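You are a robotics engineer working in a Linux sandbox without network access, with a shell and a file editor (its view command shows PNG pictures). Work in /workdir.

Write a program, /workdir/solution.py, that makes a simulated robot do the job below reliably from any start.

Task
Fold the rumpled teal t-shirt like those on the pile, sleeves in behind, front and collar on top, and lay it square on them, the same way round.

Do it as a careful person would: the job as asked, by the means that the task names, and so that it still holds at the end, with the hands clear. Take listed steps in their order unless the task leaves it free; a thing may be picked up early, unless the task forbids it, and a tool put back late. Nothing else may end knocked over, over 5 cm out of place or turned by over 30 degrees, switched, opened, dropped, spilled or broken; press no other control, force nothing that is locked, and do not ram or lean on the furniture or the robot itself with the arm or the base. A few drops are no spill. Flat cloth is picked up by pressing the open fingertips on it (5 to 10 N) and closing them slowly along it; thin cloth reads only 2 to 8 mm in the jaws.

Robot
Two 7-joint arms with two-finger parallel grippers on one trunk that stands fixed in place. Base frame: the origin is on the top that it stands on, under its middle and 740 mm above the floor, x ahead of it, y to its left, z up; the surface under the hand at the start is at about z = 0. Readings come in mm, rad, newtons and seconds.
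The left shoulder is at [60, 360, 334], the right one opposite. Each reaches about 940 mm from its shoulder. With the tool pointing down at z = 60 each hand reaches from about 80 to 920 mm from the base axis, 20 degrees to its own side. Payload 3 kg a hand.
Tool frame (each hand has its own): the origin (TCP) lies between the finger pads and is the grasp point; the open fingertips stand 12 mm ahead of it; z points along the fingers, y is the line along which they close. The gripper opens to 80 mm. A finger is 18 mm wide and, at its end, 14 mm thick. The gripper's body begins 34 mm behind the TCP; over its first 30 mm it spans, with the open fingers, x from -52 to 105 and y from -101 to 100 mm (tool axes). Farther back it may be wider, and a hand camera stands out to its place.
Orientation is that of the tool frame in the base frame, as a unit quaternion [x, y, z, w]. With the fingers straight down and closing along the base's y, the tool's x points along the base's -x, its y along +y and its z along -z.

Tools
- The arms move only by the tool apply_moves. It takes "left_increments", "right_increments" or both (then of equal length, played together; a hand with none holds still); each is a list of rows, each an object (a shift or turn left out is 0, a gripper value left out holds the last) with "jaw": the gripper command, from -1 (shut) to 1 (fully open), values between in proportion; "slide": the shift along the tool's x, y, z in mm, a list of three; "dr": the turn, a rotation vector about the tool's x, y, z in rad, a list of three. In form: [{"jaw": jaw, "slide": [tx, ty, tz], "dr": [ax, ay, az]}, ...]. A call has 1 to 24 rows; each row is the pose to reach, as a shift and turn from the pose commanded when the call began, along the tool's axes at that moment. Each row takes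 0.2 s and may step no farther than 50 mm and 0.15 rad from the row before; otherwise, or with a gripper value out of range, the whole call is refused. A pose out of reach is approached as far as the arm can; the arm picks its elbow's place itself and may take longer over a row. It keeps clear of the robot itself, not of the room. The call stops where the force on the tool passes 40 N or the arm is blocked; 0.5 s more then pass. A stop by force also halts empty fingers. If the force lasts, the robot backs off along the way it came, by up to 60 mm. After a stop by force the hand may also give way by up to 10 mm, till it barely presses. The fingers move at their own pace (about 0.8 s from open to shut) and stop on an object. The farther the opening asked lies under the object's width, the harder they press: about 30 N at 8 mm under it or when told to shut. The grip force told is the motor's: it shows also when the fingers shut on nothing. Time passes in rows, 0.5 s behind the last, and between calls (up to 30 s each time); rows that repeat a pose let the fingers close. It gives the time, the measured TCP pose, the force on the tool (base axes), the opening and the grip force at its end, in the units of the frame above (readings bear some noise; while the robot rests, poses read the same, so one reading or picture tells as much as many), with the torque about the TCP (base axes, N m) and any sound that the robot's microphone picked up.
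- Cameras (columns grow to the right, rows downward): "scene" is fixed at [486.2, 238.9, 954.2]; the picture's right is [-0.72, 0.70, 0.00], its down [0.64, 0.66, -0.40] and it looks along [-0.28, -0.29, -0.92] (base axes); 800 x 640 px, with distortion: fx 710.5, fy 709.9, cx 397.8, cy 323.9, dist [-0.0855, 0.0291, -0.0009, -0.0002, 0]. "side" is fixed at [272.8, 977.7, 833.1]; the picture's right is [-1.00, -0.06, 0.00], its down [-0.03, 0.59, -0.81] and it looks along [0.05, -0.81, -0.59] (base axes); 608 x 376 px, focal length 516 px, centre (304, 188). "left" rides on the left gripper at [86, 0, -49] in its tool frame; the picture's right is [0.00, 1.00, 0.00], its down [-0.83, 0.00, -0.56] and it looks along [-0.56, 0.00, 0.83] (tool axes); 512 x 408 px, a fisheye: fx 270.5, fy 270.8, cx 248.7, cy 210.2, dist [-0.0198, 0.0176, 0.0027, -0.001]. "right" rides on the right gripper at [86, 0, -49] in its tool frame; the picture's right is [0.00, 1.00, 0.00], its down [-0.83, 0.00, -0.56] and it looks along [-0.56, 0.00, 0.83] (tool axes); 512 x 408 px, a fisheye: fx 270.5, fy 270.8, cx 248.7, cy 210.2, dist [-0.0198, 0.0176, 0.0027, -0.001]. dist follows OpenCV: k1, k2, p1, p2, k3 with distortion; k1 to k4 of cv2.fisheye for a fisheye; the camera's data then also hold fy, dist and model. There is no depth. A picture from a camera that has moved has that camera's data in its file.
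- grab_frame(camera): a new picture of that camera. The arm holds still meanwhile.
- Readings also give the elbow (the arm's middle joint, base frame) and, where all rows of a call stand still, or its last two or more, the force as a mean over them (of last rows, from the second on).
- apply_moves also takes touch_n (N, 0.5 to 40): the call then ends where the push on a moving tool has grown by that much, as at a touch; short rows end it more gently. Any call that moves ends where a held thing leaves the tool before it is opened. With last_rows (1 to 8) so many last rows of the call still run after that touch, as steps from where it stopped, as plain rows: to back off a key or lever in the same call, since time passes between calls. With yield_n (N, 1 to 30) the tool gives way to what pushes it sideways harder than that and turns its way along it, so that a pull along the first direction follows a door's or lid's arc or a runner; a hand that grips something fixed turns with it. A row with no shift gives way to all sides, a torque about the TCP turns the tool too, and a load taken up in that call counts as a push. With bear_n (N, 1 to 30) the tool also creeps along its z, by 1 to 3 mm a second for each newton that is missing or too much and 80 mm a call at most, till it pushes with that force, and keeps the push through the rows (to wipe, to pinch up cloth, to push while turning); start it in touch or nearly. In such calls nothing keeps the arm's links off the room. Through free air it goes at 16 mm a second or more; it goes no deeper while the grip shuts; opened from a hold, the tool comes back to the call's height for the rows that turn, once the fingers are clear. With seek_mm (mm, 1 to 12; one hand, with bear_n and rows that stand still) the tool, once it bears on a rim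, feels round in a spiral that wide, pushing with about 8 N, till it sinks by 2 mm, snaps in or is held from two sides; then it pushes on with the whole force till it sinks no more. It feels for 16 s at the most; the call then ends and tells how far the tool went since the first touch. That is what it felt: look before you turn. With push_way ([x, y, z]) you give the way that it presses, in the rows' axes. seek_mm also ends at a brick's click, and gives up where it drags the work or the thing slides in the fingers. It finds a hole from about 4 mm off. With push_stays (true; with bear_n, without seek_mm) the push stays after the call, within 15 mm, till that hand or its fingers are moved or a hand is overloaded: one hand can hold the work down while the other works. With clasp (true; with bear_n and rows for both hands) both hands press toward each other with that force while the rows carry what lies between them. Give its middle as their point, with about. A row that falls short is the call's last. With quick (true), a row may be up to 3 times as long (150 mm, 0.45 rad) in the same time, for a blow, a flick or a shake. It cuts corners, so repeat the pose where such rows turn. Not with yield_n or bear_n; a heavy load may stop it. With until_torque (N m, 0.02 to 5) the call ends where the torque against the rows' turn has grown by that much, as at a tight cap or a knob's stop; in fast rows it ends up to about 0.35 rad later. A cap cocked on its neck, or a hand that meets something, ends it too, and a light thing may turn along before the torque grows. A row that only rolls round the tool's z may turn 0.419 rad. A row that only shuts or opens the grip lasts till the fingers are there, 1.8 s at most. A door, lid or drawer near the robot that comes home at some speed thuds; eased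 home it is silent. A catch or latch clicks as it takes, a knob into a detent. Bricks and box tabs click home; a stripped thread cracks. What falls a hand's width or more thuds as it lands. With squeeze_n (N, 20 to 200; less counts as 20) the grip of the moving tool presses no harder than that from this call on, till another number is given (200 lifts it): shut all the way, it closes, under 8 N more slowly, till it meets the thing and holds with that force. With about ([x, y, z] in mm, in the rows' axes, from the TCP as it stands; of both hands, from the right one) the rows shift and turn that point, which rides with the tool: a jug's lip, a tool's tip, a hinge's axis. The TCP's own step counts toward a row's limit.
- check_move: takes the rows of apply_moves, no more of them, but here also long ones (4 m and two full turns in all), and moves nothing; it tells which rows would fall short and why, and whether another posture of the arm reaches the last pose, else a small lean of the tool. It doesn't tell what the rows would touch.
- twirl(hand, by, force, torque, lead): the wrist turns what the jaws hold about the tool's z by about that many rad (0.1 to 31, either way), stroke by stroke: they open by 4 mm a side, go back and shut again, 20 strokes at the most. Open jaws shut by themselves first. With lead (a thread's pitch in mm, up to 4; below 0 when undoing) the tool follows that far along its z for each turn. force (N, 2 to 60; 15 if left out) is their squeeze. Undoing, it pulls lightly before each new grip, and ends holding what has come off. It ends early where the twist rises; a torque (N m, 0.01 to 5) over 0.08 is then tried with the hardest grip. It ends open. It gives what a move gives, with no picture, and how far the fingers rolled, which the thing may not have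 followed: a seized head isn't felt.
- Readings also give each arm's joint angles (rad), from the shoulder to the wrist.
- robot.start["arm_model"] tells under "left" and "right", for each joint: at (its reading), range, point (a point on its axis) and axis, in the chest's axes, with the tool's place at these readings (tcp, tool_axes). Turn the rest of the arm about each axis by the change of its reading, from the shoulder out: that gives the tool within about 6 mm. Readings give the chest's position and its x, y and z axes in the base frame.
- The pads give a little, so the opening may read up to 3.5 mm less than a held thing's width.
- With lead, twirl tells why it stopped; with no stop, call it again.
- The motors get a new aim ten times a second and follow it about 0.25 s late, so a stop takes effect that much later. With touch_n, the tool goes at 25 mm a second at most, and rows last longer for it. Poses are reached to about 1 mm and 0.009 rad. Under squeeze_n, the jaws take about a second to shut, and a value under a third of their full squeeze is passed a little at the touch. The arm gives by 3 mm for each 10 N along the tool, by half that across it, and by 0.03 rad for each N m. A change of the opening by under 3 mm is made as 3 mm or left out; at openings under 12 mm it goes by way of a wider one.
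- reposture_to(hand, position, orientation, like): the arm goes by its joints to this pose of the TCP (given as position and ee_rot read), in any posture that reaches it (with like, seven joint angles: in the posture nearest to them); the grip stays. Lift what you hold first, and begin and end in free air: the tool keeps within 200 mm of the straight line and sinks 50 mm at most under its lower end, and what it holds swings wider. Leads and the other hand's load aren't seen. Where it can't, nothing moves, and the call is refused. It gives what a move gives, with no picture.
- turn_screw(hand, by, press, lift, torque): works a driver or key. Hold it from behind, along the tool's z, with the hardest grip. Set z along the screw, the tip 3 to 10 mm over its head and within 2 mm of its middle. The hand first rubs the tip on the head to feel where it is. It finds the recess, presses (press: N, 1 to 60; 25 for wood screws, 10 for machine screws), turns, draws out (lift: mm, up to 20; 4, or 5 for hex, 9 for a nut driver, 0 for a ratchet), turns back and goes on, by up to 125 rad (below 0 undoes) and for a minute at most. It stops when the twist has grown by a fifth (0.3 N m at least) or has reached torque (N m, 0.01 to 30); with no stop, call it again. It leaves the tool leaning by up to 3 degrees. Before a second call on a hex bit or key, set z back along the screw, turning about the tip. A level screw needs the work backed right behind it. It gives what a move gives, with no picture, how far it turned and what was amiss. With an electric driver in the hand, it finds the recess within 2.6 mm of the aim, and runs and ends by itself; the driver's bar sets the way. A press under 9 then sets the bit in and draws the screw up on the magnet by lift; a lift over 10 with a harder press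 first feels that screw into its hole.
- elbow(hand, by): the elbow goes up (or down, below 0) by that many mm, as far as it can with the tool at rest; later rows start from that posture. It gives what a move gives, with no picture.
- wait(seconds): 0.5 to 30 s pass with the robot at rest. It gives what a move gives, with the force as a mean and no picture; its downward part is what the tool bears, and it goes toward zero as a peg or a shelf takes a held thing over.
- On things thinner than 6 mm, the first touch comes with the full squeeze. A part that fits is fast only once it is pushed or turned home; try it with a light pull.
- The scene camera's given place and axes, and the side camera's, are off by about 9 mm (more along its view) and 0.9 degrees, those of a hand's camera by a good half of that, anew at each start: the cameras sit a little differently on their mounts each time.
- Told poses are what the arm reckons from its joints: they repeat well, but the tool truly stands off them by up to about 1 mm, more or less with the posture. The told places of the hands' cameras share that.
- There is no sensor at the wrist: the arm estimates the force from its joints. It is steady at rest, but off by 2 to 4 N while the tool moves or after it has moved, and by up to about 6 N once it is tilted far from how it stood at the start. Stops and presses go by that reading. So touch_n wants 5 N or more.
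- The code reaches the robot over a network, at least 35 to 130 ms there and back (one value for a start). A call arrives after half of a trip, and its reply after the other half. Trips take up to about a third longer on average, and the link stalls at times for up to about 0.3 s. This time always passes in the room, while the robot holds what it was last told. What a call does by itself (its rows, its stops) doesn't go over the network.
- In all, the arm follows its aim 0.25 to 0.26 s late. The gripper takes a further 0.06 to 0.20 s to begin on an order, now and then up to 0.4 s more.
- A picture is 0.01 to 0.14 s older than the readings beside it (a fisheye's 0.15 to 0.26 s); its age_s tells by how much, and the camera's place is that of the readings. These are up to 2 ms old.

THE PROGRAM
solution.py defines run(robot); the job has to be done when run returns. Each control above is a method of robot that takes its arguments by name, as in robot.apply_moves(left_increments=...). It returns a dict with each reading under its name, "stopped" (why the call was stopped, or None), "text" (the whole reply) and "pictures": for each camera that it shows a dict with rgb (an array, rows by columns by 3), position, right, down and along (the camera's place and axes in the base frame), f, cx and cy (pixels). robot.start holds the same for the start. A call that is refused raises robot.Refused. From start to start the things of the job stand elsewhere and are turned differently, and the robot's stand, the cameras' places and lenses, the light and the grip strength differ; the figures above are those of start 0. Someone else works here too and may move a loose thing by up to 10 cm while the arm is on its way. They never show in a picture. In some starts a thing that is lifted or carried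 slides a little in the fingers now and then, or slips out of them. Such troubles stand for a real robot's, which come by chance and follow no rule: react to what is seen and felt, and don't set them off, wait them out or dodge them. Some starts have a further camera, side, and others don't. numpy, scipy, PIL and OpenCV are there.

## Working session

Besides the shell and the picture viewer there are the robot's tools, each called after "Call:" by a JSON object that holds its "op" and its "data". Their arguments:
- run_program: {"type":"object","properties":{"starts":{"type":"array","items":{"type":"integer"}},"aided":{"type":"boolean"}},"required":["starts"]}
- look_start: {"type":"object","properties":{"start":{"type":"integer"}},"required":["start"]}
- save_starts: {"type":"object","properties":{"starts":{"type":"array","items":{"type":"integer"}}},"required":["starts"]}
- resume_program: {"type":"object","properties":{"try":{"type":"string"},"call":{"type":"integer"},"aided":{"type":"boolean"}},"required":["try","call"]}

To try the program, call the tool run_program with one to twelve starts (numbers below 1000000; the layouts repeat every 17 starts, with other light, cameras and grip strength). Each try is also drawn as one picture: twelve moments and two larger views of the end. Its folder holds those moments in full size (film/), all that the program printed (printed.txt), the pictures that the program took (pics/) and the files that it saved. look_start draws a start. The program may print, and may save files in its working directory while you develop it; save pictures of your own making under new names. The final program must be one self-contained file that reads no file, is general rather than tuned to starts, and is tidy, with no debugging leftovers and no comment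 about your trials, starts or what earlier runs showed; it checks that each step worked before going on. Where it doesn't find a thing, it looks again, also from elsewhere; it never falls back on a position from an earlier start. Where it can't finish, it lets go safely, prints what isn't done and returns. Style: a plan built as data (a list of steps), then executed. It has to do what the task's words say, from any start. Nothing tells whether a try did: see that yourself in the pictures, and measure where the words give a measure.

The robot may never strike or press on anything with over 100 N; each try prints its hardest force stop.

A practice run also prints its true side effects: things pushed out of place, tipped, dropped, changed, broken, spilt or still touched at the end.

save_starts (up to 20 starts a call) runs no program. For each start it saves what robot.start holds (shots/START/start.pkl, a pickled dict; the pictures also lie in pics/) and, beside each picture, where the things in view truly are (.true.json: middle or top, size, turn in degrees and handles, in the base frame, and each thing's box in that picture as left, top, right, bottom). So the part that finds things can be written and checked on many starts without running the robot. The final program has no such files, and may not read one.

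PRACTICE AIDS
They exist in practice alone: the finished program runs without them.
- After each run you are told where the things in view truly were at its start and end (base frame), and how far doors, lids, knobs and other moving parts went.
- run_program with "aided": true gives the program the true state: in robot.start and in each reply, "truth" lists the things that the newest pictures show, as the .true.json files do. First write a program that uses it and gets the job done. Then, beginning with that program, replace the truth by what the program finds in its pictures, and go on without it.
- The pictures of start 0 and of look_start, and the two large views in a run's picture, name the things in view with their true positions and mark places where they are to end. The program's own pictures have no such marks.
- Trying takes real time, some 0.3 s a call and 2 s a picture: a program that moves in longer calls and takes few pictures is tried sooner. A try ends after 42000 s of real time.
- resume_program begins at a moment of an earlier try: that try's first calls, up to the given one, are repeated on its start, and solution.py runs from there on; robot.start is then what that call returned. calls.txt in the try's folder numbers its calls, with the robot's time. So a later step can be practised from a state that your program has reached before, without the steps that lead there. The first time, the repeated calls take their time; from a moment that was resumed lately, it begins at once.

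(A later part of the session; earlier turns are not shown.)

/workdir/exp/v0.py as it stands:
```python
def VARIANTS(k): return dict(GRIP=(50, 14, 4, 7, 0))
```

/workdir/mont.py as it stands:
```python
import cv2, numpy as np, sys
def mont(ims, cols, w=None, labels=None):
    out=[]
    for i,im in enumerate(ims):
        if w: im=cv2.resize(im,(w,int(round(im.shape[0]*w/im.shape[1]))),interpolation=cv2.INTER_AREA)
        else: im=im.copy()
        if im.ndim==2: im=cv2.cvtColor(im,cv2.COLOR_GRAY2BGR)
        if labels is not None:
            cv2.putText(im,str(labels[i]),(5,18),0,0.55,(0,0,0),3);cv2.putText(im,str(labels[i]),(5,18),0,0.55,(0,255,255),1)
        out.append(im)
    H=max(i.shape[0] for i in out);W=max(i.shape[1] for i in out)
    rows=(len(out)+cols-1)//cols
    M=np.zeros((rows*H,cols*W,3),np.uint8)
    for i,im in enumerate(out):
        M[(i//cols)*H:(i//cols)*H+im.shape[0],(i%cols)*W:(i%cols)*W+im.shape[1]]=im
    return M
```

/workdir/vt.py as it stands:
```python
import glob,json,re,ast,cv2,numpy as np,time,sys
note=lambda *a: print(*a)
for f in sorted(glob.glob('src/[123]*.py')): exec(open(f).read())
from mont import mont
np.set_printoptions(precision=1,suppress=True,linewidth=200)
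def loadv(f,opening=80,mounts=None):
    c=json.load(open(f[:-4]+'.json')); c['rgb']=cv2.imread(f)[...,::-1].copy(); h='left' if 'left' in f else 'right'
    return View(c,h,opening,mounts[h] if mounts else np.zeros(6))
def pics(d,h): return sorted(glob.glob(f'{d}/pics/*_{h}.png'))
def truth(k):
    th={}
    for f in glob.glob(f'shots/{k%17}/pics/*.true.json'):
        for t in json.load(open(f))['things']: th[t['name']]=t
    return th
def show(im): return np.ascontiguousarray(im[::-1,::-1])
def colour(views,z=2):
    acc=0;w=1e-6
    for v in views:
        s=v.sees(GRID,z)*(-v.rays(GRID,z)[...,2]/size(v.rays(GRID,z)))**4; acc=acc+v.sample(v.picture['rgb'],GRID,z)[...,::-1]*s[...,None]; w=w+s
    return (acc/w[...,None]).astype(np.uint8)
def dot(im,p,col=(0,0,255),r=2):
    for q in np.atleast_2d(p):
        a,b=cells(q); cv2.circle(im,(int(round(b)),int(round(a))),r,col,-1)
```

Call:
{"op": "run_program", "data": {"starts": [153,156,159,161,165,167,168,158,160,163,166,169], "aided": true}}

```text
start 153: the program ran to its end; ended at 118 s after 95 calls; force stops 0; side effects: none; picture: runs/020_start153/film.png
truly, at the start (base frame, mm): teal t-shirt middle [337.0, -287.0, 11.0], its own corners (two of the hem, then the upper outer ends) [[394.0, -145.0, 2.0], [542.0, -366.0, 2.0], [263.0, -436.0, 3.0], [280.0, -98.0, 1.0]], the middle of its top edge [219.0, -310.0, 3.0], 55% lying open; folded teal t-shirt middle [388.0, 212.0, 31.0], turned 118.0 degrees; folded blue t-shirt middle [382.0, 207.0, 10.0], turned 115.0 degrees
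truly, at the end (base frame, mm): teal t-shirt middle [391.0, 216.0, 54.0], its own corners (two of the hem, then the upper outer ends) [[317.0, 127.0, 50.0], [283.0, 190.0, 46.0], [402.0, 167.0, 58.0], [366.0, 248.0, 51.0]], the middle of its top edge [312.0, 165.0, 49.0], 27% lying open; folded teal t-shirt middle [388.0, 212.0, 31.0], turned 118.0 degrees; folded blue t-shirt middle [382.0, 207.0, 10.0], turned 115.0 degrees; wax bar middle [360.0, 470.0, 9.0], turned 82.0 degrees; candle tin middle [480.0, 480.0, 10.0], turned 100.0 degrees; green mailer left inner wall middle [455.0, 606.0, 2.0], turned to -0.0 degrees (shut 90.0, open 0.0)
truly, parts that move: green mailer left inner wall turns from 90 (shut) to 0 (open) degrees: -0 at the start, -0 to -0 on the way, -0 at the end; green mailer left wall top turns from 90 (shut) to 0 (open) degrees: -0 at the start, -0 to -0 on the way, -0 at the end; green mailer left outer wall turns from 90 (shut) to 0 (open) degrees: -0 at the start, -0 to -0 on the way, -0 at the end; green mailer left back ear turns from 90 (shut) to 0 (open) degrees: 0 at the start, 0 to 0 on the way, 0 at the end; green mailer left lid wing turns from 90 (shut) to 0 (open) degrees: 0 at the start, 0 to 0 on the way, 0 at the end
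The shirt lies folded on the pile.

start 156: the program ran to its end; ended at 117 s after 95 calls; force stops 0; side effects: none; picture: runs/020_start156/film.png
truly, at the start (base frame, mm): teal t-shirt middle [341.0, -99.0, 11.0], its own corners (two of the hem, then the upper outer ends) [[453.0, 7.0, 2.0], [494.0, -257.0, 2.0], [212.0, -203.0, 3.0], [370.0, 97.0, 1.0]], the middle of its top edge [224.0, -70.0, 3.0], 55% lying open; folded teal t-shirt middle [322.0, 339.0, 31.0], turned 95.0 degrees; folded blue t-shirt middle [310.0, 331.0, 10.0], turned 93.0 degrees
truly, at the end (base frame, mm): teal t-shirt middle [326.0, 338.0, 54.0], its own corners (two of the hem, then the upper outer ends) [[224.0, 288.0, 61.0], [226.0, 351.0, 59.0], [300.0, 294.0, 58.0], [347.0, 329.0, 46.0]], the middle of its top edge [229.0, 324.0, 59.0], 27% lying open; folded teal t-shirt middle [322.0, 339.0, 31.0], turned 95.0 degrees; wax bar middle [360.0, 570.0, 9.0], turned 82.0 degrees; folded blue t-shirt middle [310.0, 331.0, 10.0], turned 93.0 degrees; candle tin middle [480.0, 580.0, 10.0], turned 100.0 degrees; green mailer left inner wall middle [455.0, 706.0, 2.0], turned to -0.0 degrees (shut 90.0, open 0.0); green mailer left wall top middle [455.0, 740.0, 2.0], turned to -0.0 degrees (shut 90.0, open 0.0)
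truly, parts that move: green mailer left lid wing turns from 90 (shut) to 0 (open) degrees: 0 at the start, 0 to 0 on the way, 0 at the end; green mailer left inner wall turns from 90 (shut) to 0 (open) degrees: -0 at the start, -0 to -0 on the way, -0 at the end; green mailer left wall top turns from 90 (shut) to 0 (open) degrees: -0 at the start, -0 to -0 on the way, -0 at the end
The shirt lies folded on the pile.

start 159: the program ran to its end; ended at 113 s after 95 calls; force stops 0; side effects: none; picture: runs/020_start159/film.png
truly, at the start (base frame, mm): teal t-shirt middle [316.0, -267.0, 11.0], its own corners (two of the hem, then the upper outer ends) [[363.0, -121.0, 2.0], [526.0, -332.0, 2.0], [254.0, -421.0, 3.0], [247.0, -82.0, 1.0]], the middle of its top edge [200.0, -298.0, 3.0], 55% lying open; folded teal t-shirt middle [337.0, 130.0, 31.0], turned 106.0 degrees; folded blue t-shirt middle [327.0, 118.0, 10.0], turned 103.0 degrees
truly, at the end (base frame, mm): teal t-shirt middle [341.0, 131.0, 54.0], its own corners (two of the hem, then the upper outer ends) [[253.0, 69.0, 51.0], [229.0, 135.0, 57.0], [334.0, 79.0, 56.0], [333.0, 157.0, 47.0]], the middle of its top edge [240.0, 105.0, 50.0], 27% lying open; folded teal t-shirt middle [337.0, 130.0, 31.0], turned 106.0 degrees; folded blue t-shirt middle [327.0, 118.0, 10.0], turned 103.0 degrees; wax bar middle [310.0, 420.0, 9.0], turned 82.0 degrees; candle tin middle [430.0, 430.0, 10.0], turned 100.0 degrees; green mailer left inner wall middle [405.0, 556.0, 2.0], turned to -0.0 degrees (shut 90.0, open 0.0)
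truly, parts that move: green mailer left inner wall turns from 90 (shut) to 0 (open) degrees: -0 at the start, -0 to -0 on the way, -0 at the end; green mailer left wall top turns from 90 (shut) to 0 (open) degrees: -0 at the start, -0 to -0 on the way, -0 at the end; green mailer left outer wall turns from 90 (shut) to 0 (open) degrees: -0 at the start, -0 to -0 on the way, -0 at the end; green mailer left front ear turns from 90 (shut) to 0 (open) degrees: -0 at the start, -0 to -0 on the way, -0 at the end; green mailer left back ear turns from 90 (shut) to 0 (open) degrees: 0 at the start, 0 to 0 on the way, 0 at the end
The shirt lies folded on the pile.

start 161: the program ran to its end; ended at 127 s after 98 calls; force stops 0; side effects: none; picture: runs/020_start161/film.png
truly, at the start (base frame, mm): teal t-shirt middle [337.0, -299.0, 11.0], its own corners (two of the hem, then the upper outer ends) [[370.0, -149.0, 2.0], [552.0, -344.0, 2.0], [288.0, -458.0, 3.0], [251.0, -121.0, 1.0]], the middle of its top edge [224.0, -341.0, 3.0], 55% lying open; folded teal t-shirt middle [342.0, 222.0, 31.0], turned 61.0 degrees; folded blue t-shirt middle [333.0, 218.0, 10.0], turned 58.0 degrees
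truly, at the end (base frame, mm): teal t-shirt middle [344.0, 214.0, 54.0], its own corners (two of the hem, then the upper outer ends) [[235.0, 229.0, 58.0], [276.0, 298.0, 50.0], [300.0, 181.0, 55.0], [350.0, 209.0, 46.0]], the middle of its top edge [255.0, 260.0, 55.0], 28% lying open; folded teal t-shirt middle [342.0, 222.0, 31.0], turned 61.0 degrees; folded blue t-shirt middle [333.0, 218.0, 10.0], turned 58.0 degrees; candle tin middle [480.0, 480.0, 10.0], turned 100.0 degrees; wax bar middle [360.0, 470.0, 9.0], turned 82.0 degrees; green mailer left inner wall middle [455.0, 606.0, 2.0], turned to -0.0 degrees (shut 90.0, open 0.0)
truly, parts that move: green mailer left inner wall turns from 90 (shut) to 0 (open) degrees: -0 at the start, -0 to -0 on the way, -0 at the end; green mailer left wall top turns from 90 (shut) to 0 (open) degrees: -0 at the start, -0 to -0 on the way, -0 at the end; green mailer left outer wall turns from 90 (shut) to 0 (open) degrees: -0 at the start, -0 to -0 on the way, -0 at the end; green mailer left back ear turns from 90 (shut) to 0 (open) degrees: 0 at the start, 0 to 0 on the way, 0 at the end; green mailer left lid wing turns from 90 (shut) to 0 (open) degrees: 0 at the start, 0 to 0 on the way, 0 at the end; green mailer left front ear turns from 90 (shut) to 0 (open) degrees: -0 at the start, -0 to -0 on the way, -0 at the end
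The shirt lies folded on the pile.

start 165: the program ran to its end; ended at 116 s after 95 calls; force stops 0; side effects: none; picture: runs/020_start165/film.png
truly, at the start (base frame, mm): teal t-shirt middle [309.0, -135.0, 11.0], its own corners (two of the hem, then the upper outer ends) [[406.0, -17.0, 2.0], [481.0, -272.0, 2.0], [194.0, -256.0, 3.0], [312.0, 62.0, 1.0]], the middle of its top edge [189.0, -122.0, 3.0], 54% lying open; folded teal t-shirt middle [307.0, 198.0, 31.0], turned 67.0 degrees; folded blue t-shirt middle [298.0, 194.0, 10.0], turned 65.0 degrees
truly, at the end (base frame, mm): teal t-shirt middle [309.0, 189.0, 55.0], its own corners (two of the hem, then the upper outer ends) [[198.0, 206.0, 66.0], [241.0, 286.0, 61.0], [286.0, 138.0, 59.0], [320.0, 206.0, 46.0]], the middle of its top edge [223.0, 217.0, 71.0], 27% lying open; folded teal t-shirt middle [307.0, 198.0, 31.0], turned 67.0 degrees; folded blue t-shirt middle [298.0, 194.0, 10.0], turned 65.0 degrees; candle tin middle [430.0, 530.0, 10.0], turned 100.0 degrees; wax bar middle [310.0, 520.0, 9.0], turned 82.0 degrees
truly, parts that move: green mailer left inner wall turns from 90 (shut) to 0 (open) degrees: -0 at the start, -0 to -0 on the way, -0 at the end
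The shirt lies folded on the pile.

start 167: the program ran to its end; ended at 114 s after 95 calls; force stops 0; side effects: none; picture: runs/020_start167/film.png
truly, at the start (base frame, mm): teal t-shirt middle [297.0, -153.0, 11.0], its own corners (two of the hem, then the upper outer ends) [[351.0, -9.0, 2.0], [503.0, -228.0, 2.0], [226.0, -303.0, 3.0], [237.0, 36.0, 1.0]], the middle of its top edge [179.0, -178.0, 3.0], 55% lying open; folded teal t-shirt middle [272.0, 221.0, 31.0], turned 116.0 degrees; folded blue t-shirt middle [265.0, 215.0, 10.0], turned 113.0 degrees
truly, at the end (base frame, mm): teal t-shirt middle [272.0, 227.0, 54.0], its own corners (two of the hem, then the upper outer ends) [[207.0, 137.0, 69.0], [161.0, 213.0, 59.0], [281.0, 171.0, 57.0], [269.0, 238.0, 54.0]], the middle of its top edge [186.0, 180.0, 61.0], 27% lying open; folded teal t-shirt middle [272.0, 221.0, 31.0], turned 116.0 degrees; wax bar middle [310.0, 520.0, 9.0], turned 82.0 degrees; folded blue t-shirt middle [265.0, 215.0, 10.0], turned 113.0 degrees; candle tin middle [430.0, 530.0, 10.0], turned 100.0 degrees; green mailer left inner wall middle [405.0, 656.0, 2.0], turned to -0.0 degrees (shut 90.0, open 0.0)
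truly, parts that move: green mailer left inner wall turns from 90 (shut) to 0 (open) degrees: -0 at the start, -0 to -0 on the way, -0 at the end
The shirt lies folded on the pile.

start 168: the program ran to its end; ended at 109 s after 95 calls; force stops 0; side effects: none; picture: runs/020_start168/film.png
truly, at the start (base frame, mm): teal t-shirt middle [386.0, -312.0, 11.0], its own corners (two of the hem, then the upper outer ends) [[442.0, -169.0, 2.0], [591.0, -390.0, 2.0], [314.0, -462.0, 3.0], [328.0, -124.0, 1.0]], the middle of its top edge [268.0, -336.0, 3.0], 55% lying open; folded teal t-shirt middle [388.0, 137.0, 31.0], turned 81.0 degrees; folded blue t-shirt middle [378.0, 140.0, 10.0], turned 79.0 degrees
truly, at the end (base frame, mm): teal t-shirt middle [387.0, 135.0, 54.0], its own corners (two of the hem, then the upper outer ends) [[271.0, 109.0, 62.0], [286.0, 180.0, 51.0], [362.0, 91.0, 62.0], [392.0, 153.0, 46.0]], the middle of its top edge [290.0, 151.0, 56.0], 26% lying open; folded teal t-shirt middle [388.0, 137.0, 31.0], turned 81.0 degrees; folded blue t-shirt middle [378.0, 140.0, 10.0], turned 79.0 degrees; wax bar middle [360.0, 470.0, 9.0], turned 82.0 degrees; candle tin middle [480.0, 480.0, 10.0], turned 100.0 degrees
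truly, parts that move: green mailer left inner wall turns from 90 (shut) to 0 (open) degrees: -0 at the start, -0 to -0 on the way, -0 at the end; green mailer left wall top turns from 90 (shut) to 0 (open) degrees: -0 at the start, -0 to -0 on the way, -0 at the end; green mailer left outer wall turns from 90 (shut) to 0 (open) degrees: -0 at the start, -0 to -0 on the way, -0 at the end
The shirt lies folded on the pile.

start 158: the program ran to its end; ended at 112 s after 95 calls; force stops 0; side effects: none; picture: runs/020_start158/film.png
truly, at the start (base frame, mm): teal t-shirt middle [357.0, -290.0, 11.0], its own corners (two of the hem, then the upper outer ends) [[366.0, -136.0, 2.0], [577.0, -299.0, 2.0], [336.0, -454.0, 3.0], [244.0, -128.0, 1.0]], the middle of its top edge [253.0, -349.0, 3.0], 55% lying open; folded teal t-shirt middle [402.0, 224.0, 31.0], turned 113.0 degrees; folded blue t-shirt middle [395.0, 217.0, 10.0], turned 111.0 degrees
truly, at the end (base frame, mm): teal t-shirt middle [408.0, 226.0, 55.0], its own corners (two of the hem, then the upper outer ends) [[320.0, 164.0, 65.0], [305.0, 204.0, 57.0], [408.0, 167.0, 55.0], [396.0, 233.0, 50.0]], the middle of its top edge [320.0, 190.0, 63.0], 25% lying open; folded teal t-shirt middle [402.0, 224.0, 31.0], turned 113.0 degrees; folded blue t-shirt middle [395.0, 217.0, 10.0], turned 111.0 degrees; wax bar middle [360.0, 470.0, 9.0], turned 82.0 degrees; candle tin middle [480.0, 480.0, 10.0], turned 100.0 degrees; green mailer left inner wall middle [455.0, 606.0, 2.0], turned to -0.0 degrees (shut 90.0, open 0.0); green mailer left wall top middle [455.0, 640.0, 2.0], turned to -0.0 degrees (shut 90.0, open 0.0)
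truly, parts that move: green mailer left inner wall turns from 90 (shut) to 0 (open) degrees: -0 at the start, -0 to -0 on the way, -0 at the end; green mailer left wall top turns from 90 (shut) to 0 (open) degrees: -0 at the start, -0 to -0 on the way, -0 at the end; green mailer left outer wall turns from 90 (shut) to 0 (open) degrees: -0 at the start, -0 to -0 on the way, -0 at the end
The shirt lies folded on the pile.

start 160: the program ran to its end; ended at 115 s after 95 calls; force stops 0; side effects: none; picture: runs/020_start160/film.png
truly, at the start (base frame, mm): teal t-shirt middle [296.0, -102.0, 11.0], its own corners (two of the hem, then the upper outer ends) [[340.0, 45.0, 2.0], [508.0, -163.0, 2.0], [237.0, -258.0, 3.0], [223.0, 81.0, 1.0]], the middle of its top edge [181.0, -136.0, 3.0], 55% lying open; folded teal t-shirt middle [280.0, 350.0, 31.0], turned 95.0 degrees; folded blue t-shirt middle [268.0, 342.0, 10.0], turned 93.0 degrees; candle tin middle [430.0, 580.0, 10.0], turned 100.0 degrees
truly, at the end (base frame, mm): teal t-shirt middle [284.0, 352.0, 55.0], its own corners (two of the hem, then the upper outer ends) [[185.0, 289.0, 60.0], [175.0, 362.0, 60.0], [266.0, 305.0, 70.0], [293.0, 337.0, 46.0]], the middle of its top edge [202.0, 353.0, 49.0], 27% lying open; folded teal t-shirt middle [280.0, 350.0, 31.0], turned 95.0 degrees; candle tin middle [430.0, 580.0, 10.0], turned 100.0 degrees; wax bar middle [310.0, 570.0, 9.0], turned 82.0 degrees; folded blue t-shirt middle [268.0, 342.0, 10.0], turned 93.0 degrees; green mailer left inner wall middle [405.0, 706.0, 2.0], turned to -0.0 degrees (shut 90.0, open 0.0); green mailer left wall top middle [405.0, 740.0, 2.0], turned to -0.0 degrees (shut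 90.0, open 0.0); green mailer left outer wall middle [405.0, 775.0, 2.0], turned to -0.0 degrees (shut 90.0, open 0.0); green mailer left back ear middle [329.0, 790.0, 2.0], turned to 0.0 degrees (shut 90.0, open 0.0)
truly, parts that move: green mailer left inner wall turns from 90 (shut) to 0 (open) degrees: -0 at the start, -0 to -0 on the way, -0 at the end; green mailer left wall top turns from 90 (shut) to 0 (open) degrees: -0 at the start, -0 to -0 on the way, -0 at the end; green mailer left lid wing turns from 90 (shut) to 0 (open) degrees: 0 at the start, 0 to 0 on the way, 0 at the end; green mailer left back ear turns from 90 (shut) to 0 (open) degrees: 0 at the start, 0 to 0 on the way, 0 at the end; green mailer left outer wall turns from 90 (shut) to 0 (open) degrees: -0 at the start, -0 to -0 on the way, -0 at the end
The shirt lies folded on the pile.

start 163: the program ran to its end; ended at 114 s after 95 calls; force stops 0; side effects: none; picture: runs/020_start163/film.png
truly, at the start (base frame, mm): teal t-shirt middle [316.0, -314.0, 11.0], its own corners (two of the hem, then the upper outer ends) [[374.0, -172.0, 2.0], [521.0, -394.0, 2.0], [242.0, -462.0, 3.0], [261.0, -124.0, 1.0]], the middle of its top edge [198.0, -336.0, 3.0], 55% lying open; folded teal t-shirt middle [305.0, 182.0, 31.0], turned 63.0 degrees
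truly, at the end (base frame, mm): teal t-shirt middle [311.0, 172.0, 55.0], its own corners (two of the hem, then the upper outer ends) [[190.0, 185.0, 53.0], [236.0, 241.0, 65.0], [274.0, 139.0, 55.0], [318.0, 161.0, 46.0]], the middle of its top edge [223.0, 215.0, 54.0], 27% lying open; folded teal t-shirt middle [305.0, 182.0, 31.0], turned 63.0 degrees; folded blue t-shirt middle [296.0, 178.0, 10.0], turned 61.0 degrees; wax bar middle [360.0, 470.0, 9.0], turned 82.0 degrees; candle tin middle [480.0, 480.0, 10.0], turned 100.0 degrees
truly, parts that move: green mailer left inner wall turns from 90 (shut) to 0 (open) degrees: -0 at the start, -0 to -0 on the way, -0 at the end; green mailer left wall top turns from 90 (shut) to 0 (open) degrees: -0 at the start, -0 to -0 on the way, -0 at the end; green mailer left outer wall turns from 90 (shut) to 0 (open) degrees: -0 at the start, -0 to -0 on the way, -0 at the end; green mailer left lid wing turns from 90 (shut) to 0 (open) degrees: 0 at the start, 0 to 0 on the way, 0 at the end; green mailer left back ear turns from 90 (shut) to 0 (open) degrees: 0 at the start, 0 to 0 on the way, 0 at the end
The shirt lies folded on the pile.

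start 166: the program ran to its end; ended at 112 s after 95 calls; force stops 0; side effects: none; picture: runs/020_start166/film.png
truly, at the start (base frame, mm): teal t-shirt middle [341.0, -336.0, 11.0], its own corners (two of the hem, then the upper outer ends) [[409.0, -198.0, 2.0], [539.0, -431.0, 2.0], [256.0, -478.0, 3.0], [300.0, -142.0, 1.0]], the middle of its top edge [221.0, -349.0, 3.0], 55% lying open; folded teal t-shirt middle [297.0, 157.0, 31.0], turned 116.0 degrees; folded blue t-shirt middle [290.0, 152.0, 10.0], turned 113.0 degrees
truly, at the end (base frame, mm): teal t-shirt middle [297.0, 163.0, 54.0], its own corners (two of the hem, then the upper outer ends) [[209.0, 73.0, 48.0], [195.0, 143.0, 57.0], [291.0, 113.0, 55.0], [308.0, 177.0, 46.0]], the middle of its top edge [209.0, 131.0, 53.0], 28% lying open; folded teal t-shirt middle [297.0, 157.0, 31.0], turned 116.0 degrees; wax bar middle [360.0, 370.0, 9.0], turned 82.0 degrees; folded blue t-shirt middle [290.0, 152.0, 10.0], turned 113.0 degrees; candle tin middle [480.0, 380.0, 10.0], turned 100.0 degrees; green mailer left inner wall middle [455.0, 506.0, 2.0], turned to -0.0 degrees (shut 90.0, open 0.0); green mailer left wall top middle [455.0, 540.0, 2.0], turned to -0.0 degrees (shut 90.0, open 0.0); green mailer left back ear middle [379.0, 590.0, 2.0], turned to 0.0 degrees (shut 90.0, open 0.0); green mailer left lid wing middle [301.0, 595.0, 2.0], turned to 0.0 degrees (shut 90.0, open 0.0); green mailer left outer wall middle [455.0, 575.0, 2.0], turned to -0.0 degrees (shut 90.0, open 0.0)
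truly, parts that move: green mailer left inner wall turns from 90 (shut) to 0 (open) degrees: -0 at the start, -0 to -0 on the way, -0 at the end; green mailer left wall top turns from 90 (shut) to 0 (open) degrees: -0 at the start, -0 to -0 on the way, -0 at the end; green mailer left outer wall turns from 90 (shut) to 0 (open) degrees: -0 at the start, -0 to -0 on the way, -0 at the end; green mailer left back ear turns from 90 (shut) to 0 (open) degrees: 0 at the start, 0 to 0 on the way, 0 at the end; green mailer left front ear turns from 90 (shut) to 0 (open) degrees: -0 at the start, -0 to -0 on the way, -0 at the end; green mailer left lid wing turns from 90 (shut) to 0 (open) degrees: 0 at the start, 0 to 0 on the way, 0 at the end
The shirt lies folded on the pile.

start 169: the program ran to its end; ended at 115 s after 95 calls; force stops 0; side effects: none; picture: runs/020_start169/film.png
truly, at the start (base frame, mm): teal t-shirt middle [370.0, -323.0, 11.0], its own corners (two of the hem, then the upper outer ends) [[412.0, -175.0, 2.0], [582.0, -380.0, 2.0], [313.0, -479.0, 3.0], [294.0, -140.0, 1.0]], the middle of its top edge [255.0, -358.0, 3.0], 55% lying open; folded teal t-shirt middle [416.0, 243.0, 31.0], turned 116.0 degrees; folded blue t-shirt middle [409.0, 238.0, 10.0], turned 113.0 degrees
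truly, at the end (base frame, mm): teal t-shirt middle [416.0, 242.0, 53.0], its own corners (two of the hem, then the upper outer ends) [[335.0, 152.0, 52.0], [296.0, 223.0, 53.0], [430.0, 179.0, 57.0], [420.0, 255.0, 47.0]], the middle of its top edge [331.0, 215.0, 47.0], 28% lying open; folded teal t-shirt middle [416.0, 243.0, 31.0], turned 116.0 degrees; wax bar middle [360.0, 470.0, 9.0], turned 82.0 degrees; folded blue t-shirt middle [409.0, 238.0, 10.0], turned 113.0 degrees; candle tin middle [480.0, 480.0, 10.0], turned 100.0 degrees; green mailer left inner wall middle [455.0, 606.0, 2.0], turned to -0.0 degrees (shut 90.0, open 0.0); green mailer left wall top middle [455.0, 640.0, 2.0], turned to -0.0 degrees (shut 90.0, open 0.0)
truly, parts that move: green mailer left inner wall turns from 90 (shut) to 0 (open) degrees: -0 at the start, -0 to -0 on the way, -0 at the end; green mailer left wall top turns from 90 (shut) to 0 (open) degrees: -0 at the start, -0 to -0 on the way, -0 at the end; green mailer left outer wall turns from 90 (shut) to 0 (open) degrees: -0 at the start, -0 to -0 on the way, -0 at the end; green mailer left front ear turns from 90 (shut) to 0 (open) degrees: -0 at the start, -0 to -0 on the way, -0 at the end; green mailer left back ear turns from 90 (shut) to 0 (open) degrees: 0 at the start, 0 to 0 on the way, 0 at the end; green mailer left lid wing turns from 90 (shut) to 0 (open) degrees: 0 at the start, 0 to 0 on the way, 0 at the end
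The shirt lies folded on the pile.
```

```bash
cd /workdir; cat > sum.sh <<'E'
#!/bin/bash
# sum.sh RUN: one line for each try of a dev run; montages to tmp/s_*.png
for d in runs/$1_start*; do echo -n "${d#runs/} "; head -1 $d/log.txt | cut -d: -f2- | tr '\n' ' '; grep -B1 "^across" $d/log.txt | grep -o " o[0-9.]*" | tr '\n' ' '; grep "\] rolled" $d/log.txt | sed 's/| q.*//' | grep -o " o[0-9.]*" | tr '\n' ' '; grep "^packet" $d/log.txt | cut -d']' -f2 | cut -c1-36|tr '\n' ' '; grep -B1 "^stack" $d/log.txt | grep -o " o[0-9.]*" | tr '\n' ' '; grep VERDICT $d/log.txt | cut -c9-85; echo; grep "NOTE\|TROUBLE" $d/log.txt | cut -c1-200; done | grep .
for s in flat turned strip packet end; do python st.py $1 $s; cp tmp/a.png tmp/s_$s.png; done
E
chmod +x sum.sh; ./sum.sh 020
```

```text
020_start153  (44, 10, 6, 7, 0.7)}  o3.5  o2.4  o3.1  o2.4  93.785 length 203.832 width 188.529  o8.8  o8.4 centre [5, 2] turn -2.3 box [187. 191.] top 83.0 neck [-89, -6] 49.0 own [[-1
020_start156  (44, 10, 6, 7, 0.7)}  o4.0  o3.2  o3.6  o2.8  91.236 length 208.179 width 190.153  o8.4  o8.0 centre [4, -1] turn 4.0 box [186. 188.] top 79.0 neck [-94, -7] 59.0 own [[-1
020_start158  (50, 14, 7, 7, 0)}  o2.3  o3.4  o2.3  o2.3  92.056 length 211.773 width 183.908  o7.5  o8.1 centre [6, -1] turn -1.8 box [182. 195.] top 83.0 neck [-89, 1] 63.0 own [[-9
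020_start159  (44, 10, 6, 7, 0.7)}  o4.2  o2.7  o4.2  o2.7  93.141 length 205.71 width 188.832   o7.6  o8.0 centre [4, 0] turn -2.4 box [187. 200.] top 75.0 neck [-100, 3] 50.0 own [[-9
020_start160  (50, 14, 7, 7, 0)}  o3.8  o3.2  o3.5  o3.0  92.866 length 204.82 width 196.302   o8.5  o6.8 centre [4, 2] turn 4.8 box [188. 187.] top 87.0 neck [-77, 10] 49.0 own [[-10
020_start161  (44, 10, 6, 7, 0.7)}  o4.1  o3.2  o3.8  o3.0  89.736 length 205.324 width 198.753  o7.0  o7.3 centre [6, -6] turn -3.9 box [186. 198.] top 73.0 neck [-95, -9] 55.0 own [[-
020_start163  (50, 14, 7, 7, 0)}  o4.3  o3.4  o4.2  o2.9  92.219 length 205.677 width 186.947  o8.3  o8.3 centre [10, -6] turn -5.8 box [188. 187.] top 87.0 neck [-88, -8] 54.0 own [[
020_start165  (44, 10, 6, 7, 0.7)}  o4.3  o4.0  o4.1  o3.6  89.077 length 212.162 width 195.278  o7.4  o7.6 centre [5, -8] turn -1.7 box [177. 190.] top 90.0 neck [-85, -15] 71.0 own [[
020_start166  (50, 14, 7, 7, 0)}  o2.4  o2.7  o2.4  o2.7  95.54 length 207.599 width 187.336   o8.4  o9.3 centre [3, 5] turn -4.4 box [193. 202.] top 84.0 neck [-90, 15] 53.0 own [[-1
020_start167  (44, 10, 6, 7, 0.7)}  o3.1  o3.7  o2.7  o3.4  90.253 length 206.984 width 189.281  o6.8  o7.5 centre [3, 5] turn 2.3 box [194. 207.] top 83.0 neck [-95, 1] 61.0 own [[-95,
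020_start168  (44, 10, 6, 7, 0.7)}  o3.7  o3.3  o3.7  o3.1  92.006 length 210.832 width 188.88   o8.8  o8.6 centre [-1, -2] turn -1.2 box [192. 181.] top 77.0 neck [-99, -2] 56.0 own [[
020_start169  (50, 14, 7, 7, 0)}  o3.4  o3.4  o3.1  o3.2  90.918 length 214.611 width 189.058  o7.6  o6.2 centre [0, -1] turn 2.8 box [187. 192.] top 81.0 neck [-89, 12] 47.0 own [[-1
```

View /workdir/tmp/s_packet.png

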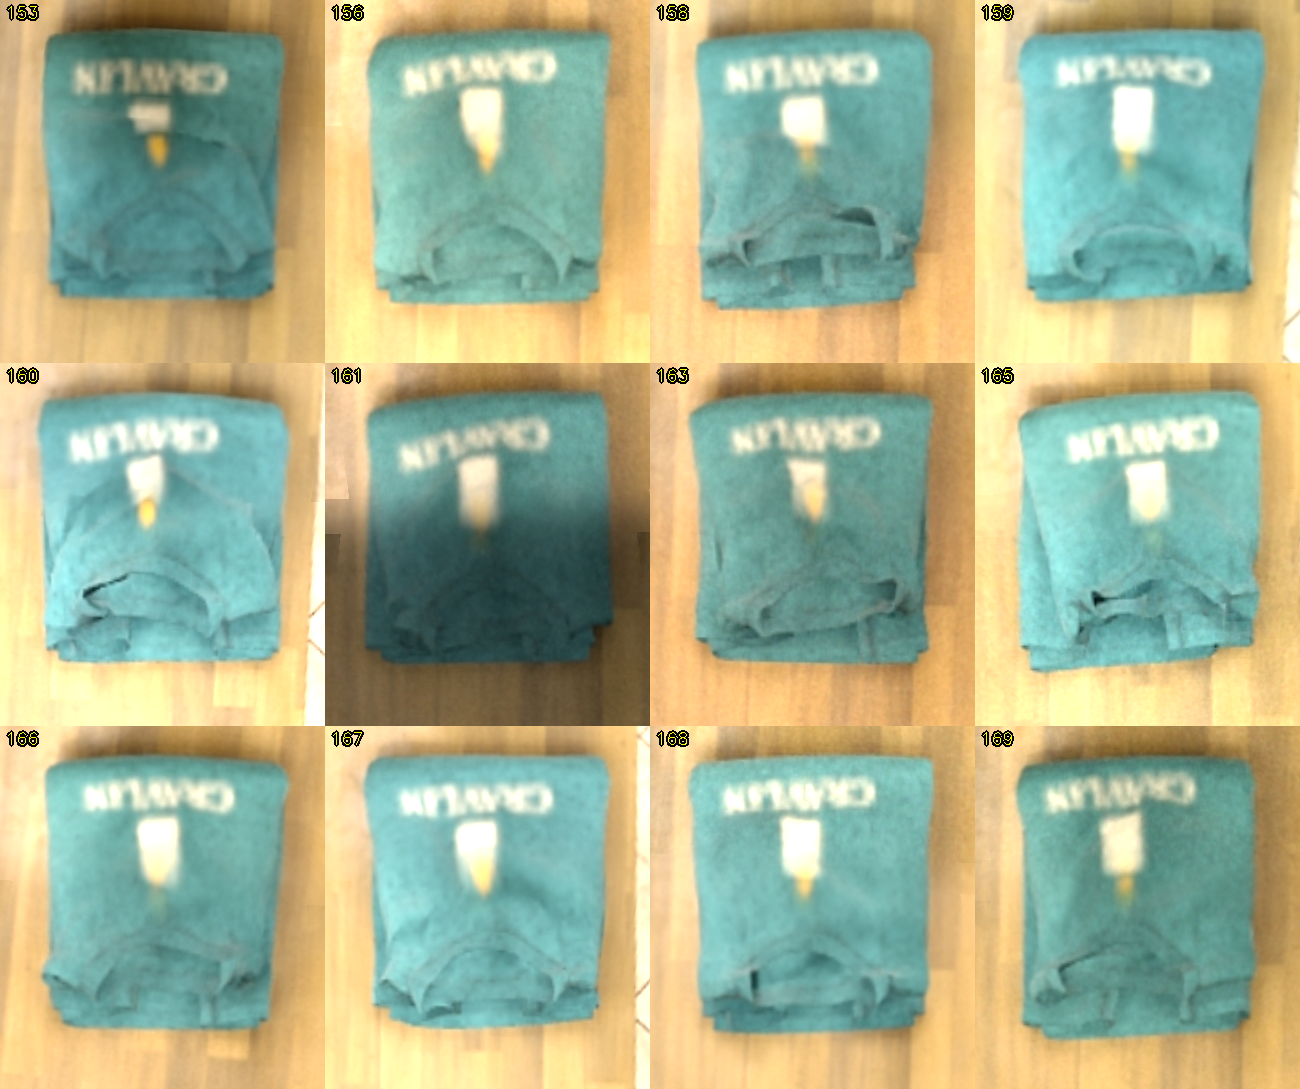

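View /workdir/tmp/s_end.png

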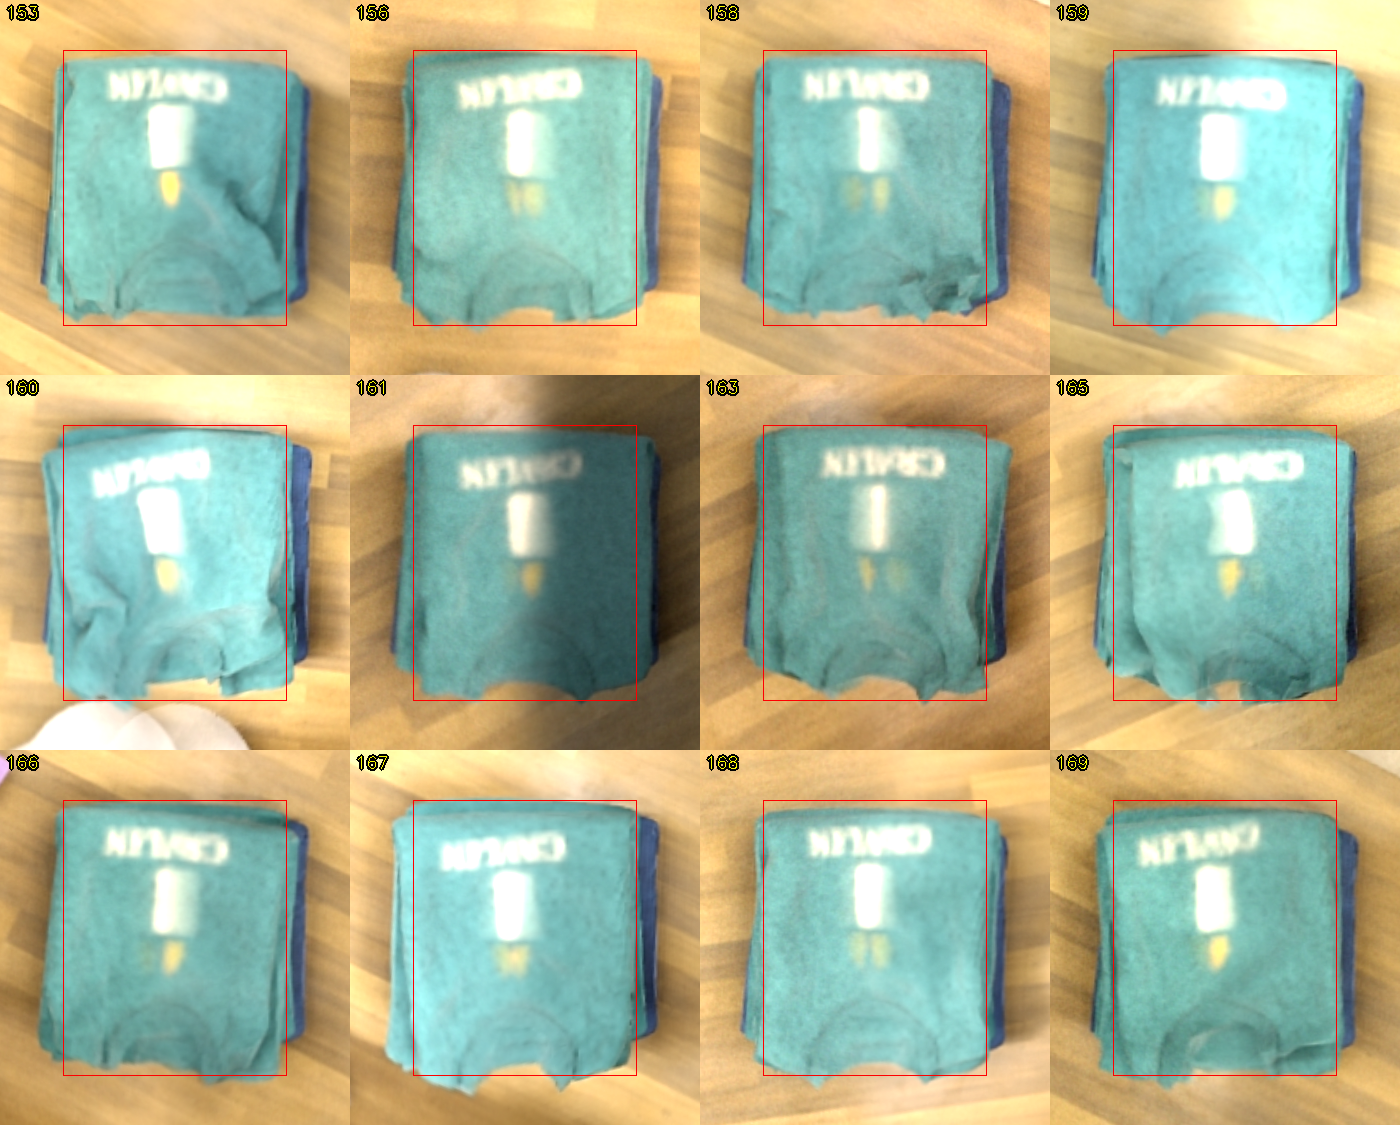

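```bash
cd /workdir && cp tmp/src018/* src/ && echo "def VARIANTS(k): return {}" > exp/v0.py; cat exp/v5.py; grep -v "^\[" runs/020_start161/log.txt | cut -c1-120 | tail -32; python - <<'E'
import cv2,glob,numpy as np,sys
from mont import mont
fs=sorted(glob.glob('runs/020_start161/pics/*_left.png')+glob.glob('runs/020_start161/pics/*_right.png'))
fs=fs[8:16]+fs[-8:]
cv2.imwrite('tmp/a.png',mont([cv2.resize(cv2.imread(f),(384,306)) for f in fs],4,None,[f.split('/')[-1] for f in fs]))
E
```

```text
def slip(hand):
    def do():
        r = JOB.arms.robot
        r.apply_moves(**{hand + '_increments': [dict(jaw=-0.3)] * 3})
        JOB.arms.readings.update(r.apply_moves(**{hand + '_increments': [dict(jaw=-1)] * 2}))
        where('slipped')
        raise Slip('injected')
    return do


def fake(cls, counts):
    real, n = cls.has_moved, [0]

    def has_moved(self, *a):
        n[0] += 1
        return real(self, *a) or n[0] in counts
    cls.has_moved = has_moved


def respread():
    real = PLAN[1].check

    def check(job):
        real(job)
        if job.spreads == 1: raise Trouble('injected')
    PLAN[1] = PLAN[1]._replace(check=check)


def VARIANTS(k):
    if k in (4, 6, 12): respread()
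    if k == 5: fake(Shape, (1, 3, 5, 7, 9))
    if k in (7, 10): fake(Pile, (1,))
    if k == 15: HOOKS[('hang', 1)] = slip('left')
    if k == 2: HOOKS[('hang', 1)] = slip('right')
    if k == 1: HOOKS[('up', 1)] = slip('right')
    if k == 13: HOOKS[('rolled', 1)] = slip('left')
    if k == 16: HOOKS[('carried', 1)] = slip('right')
    return {}
strip [ 458.7 -418.3] 93.561 length 433.368 width 186.612 193.014 print 0.0
  pic 58 left
  pic 59 right
moved? 0.0
across 158.612 [426.1 423.2] slide 100
   own [[480, -306, 11], [407, -301, 16], [486, -171, 22], [438, -145, 5]] neck [441, -168, 77] top 94.0
  pic 67 left
  pic 68 right
hem now 109.003
   own [[480, -314, 13], [411, -306, 12], [490, -227, 16], [439, -189, 7]] neck [448, -259, 37] top 48.0
  pic 74 left
  pic 75 right
   own [[478, -314, 10], [409, -305, 10], [489, -225, 15], [439, -187, 7]] neck [446, -299, 7] top 37.0
packet [ 438.8 -111. ] 89.736 length 205.324 width 198.753 print 4268.0 area 39608.0
  pic 79 left
  pic 80 right
moved? 0.0
stack 148 -204.859
  pic 84 left
  pic 85 right
left behind 0.0
left behind 0.0
   own [[440, 104, 303], [472, 191, 299], [454, 99, 238], [452, 156, 205]] neck [454, 144, 314] top 336.0
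  pic 88 left
  pic 89 right
pile moved? 0.0
   own [[262, 205, 82], [299, 291, 79], [300, 181, 55], [350, 209, 46]] neck [282, 242, 96] top 121.0
   own [[235, 229, 58], [276, 298, 50], [300, 181, 55], [350, 209, 46]] neck [255, 260, 55] top 73.0
  pic 97 left
  pic 98 right
laid on pile: height 72 candle 32.217 4.333 turn 1.443 overhang 17.66
VERDICT centre [6, -6] turn -3.9 box [186. 198.] top 73.0 neck [-95, -9] 55.0 own [[-97, -46], [-95, 34], [-17, -56], [1
```

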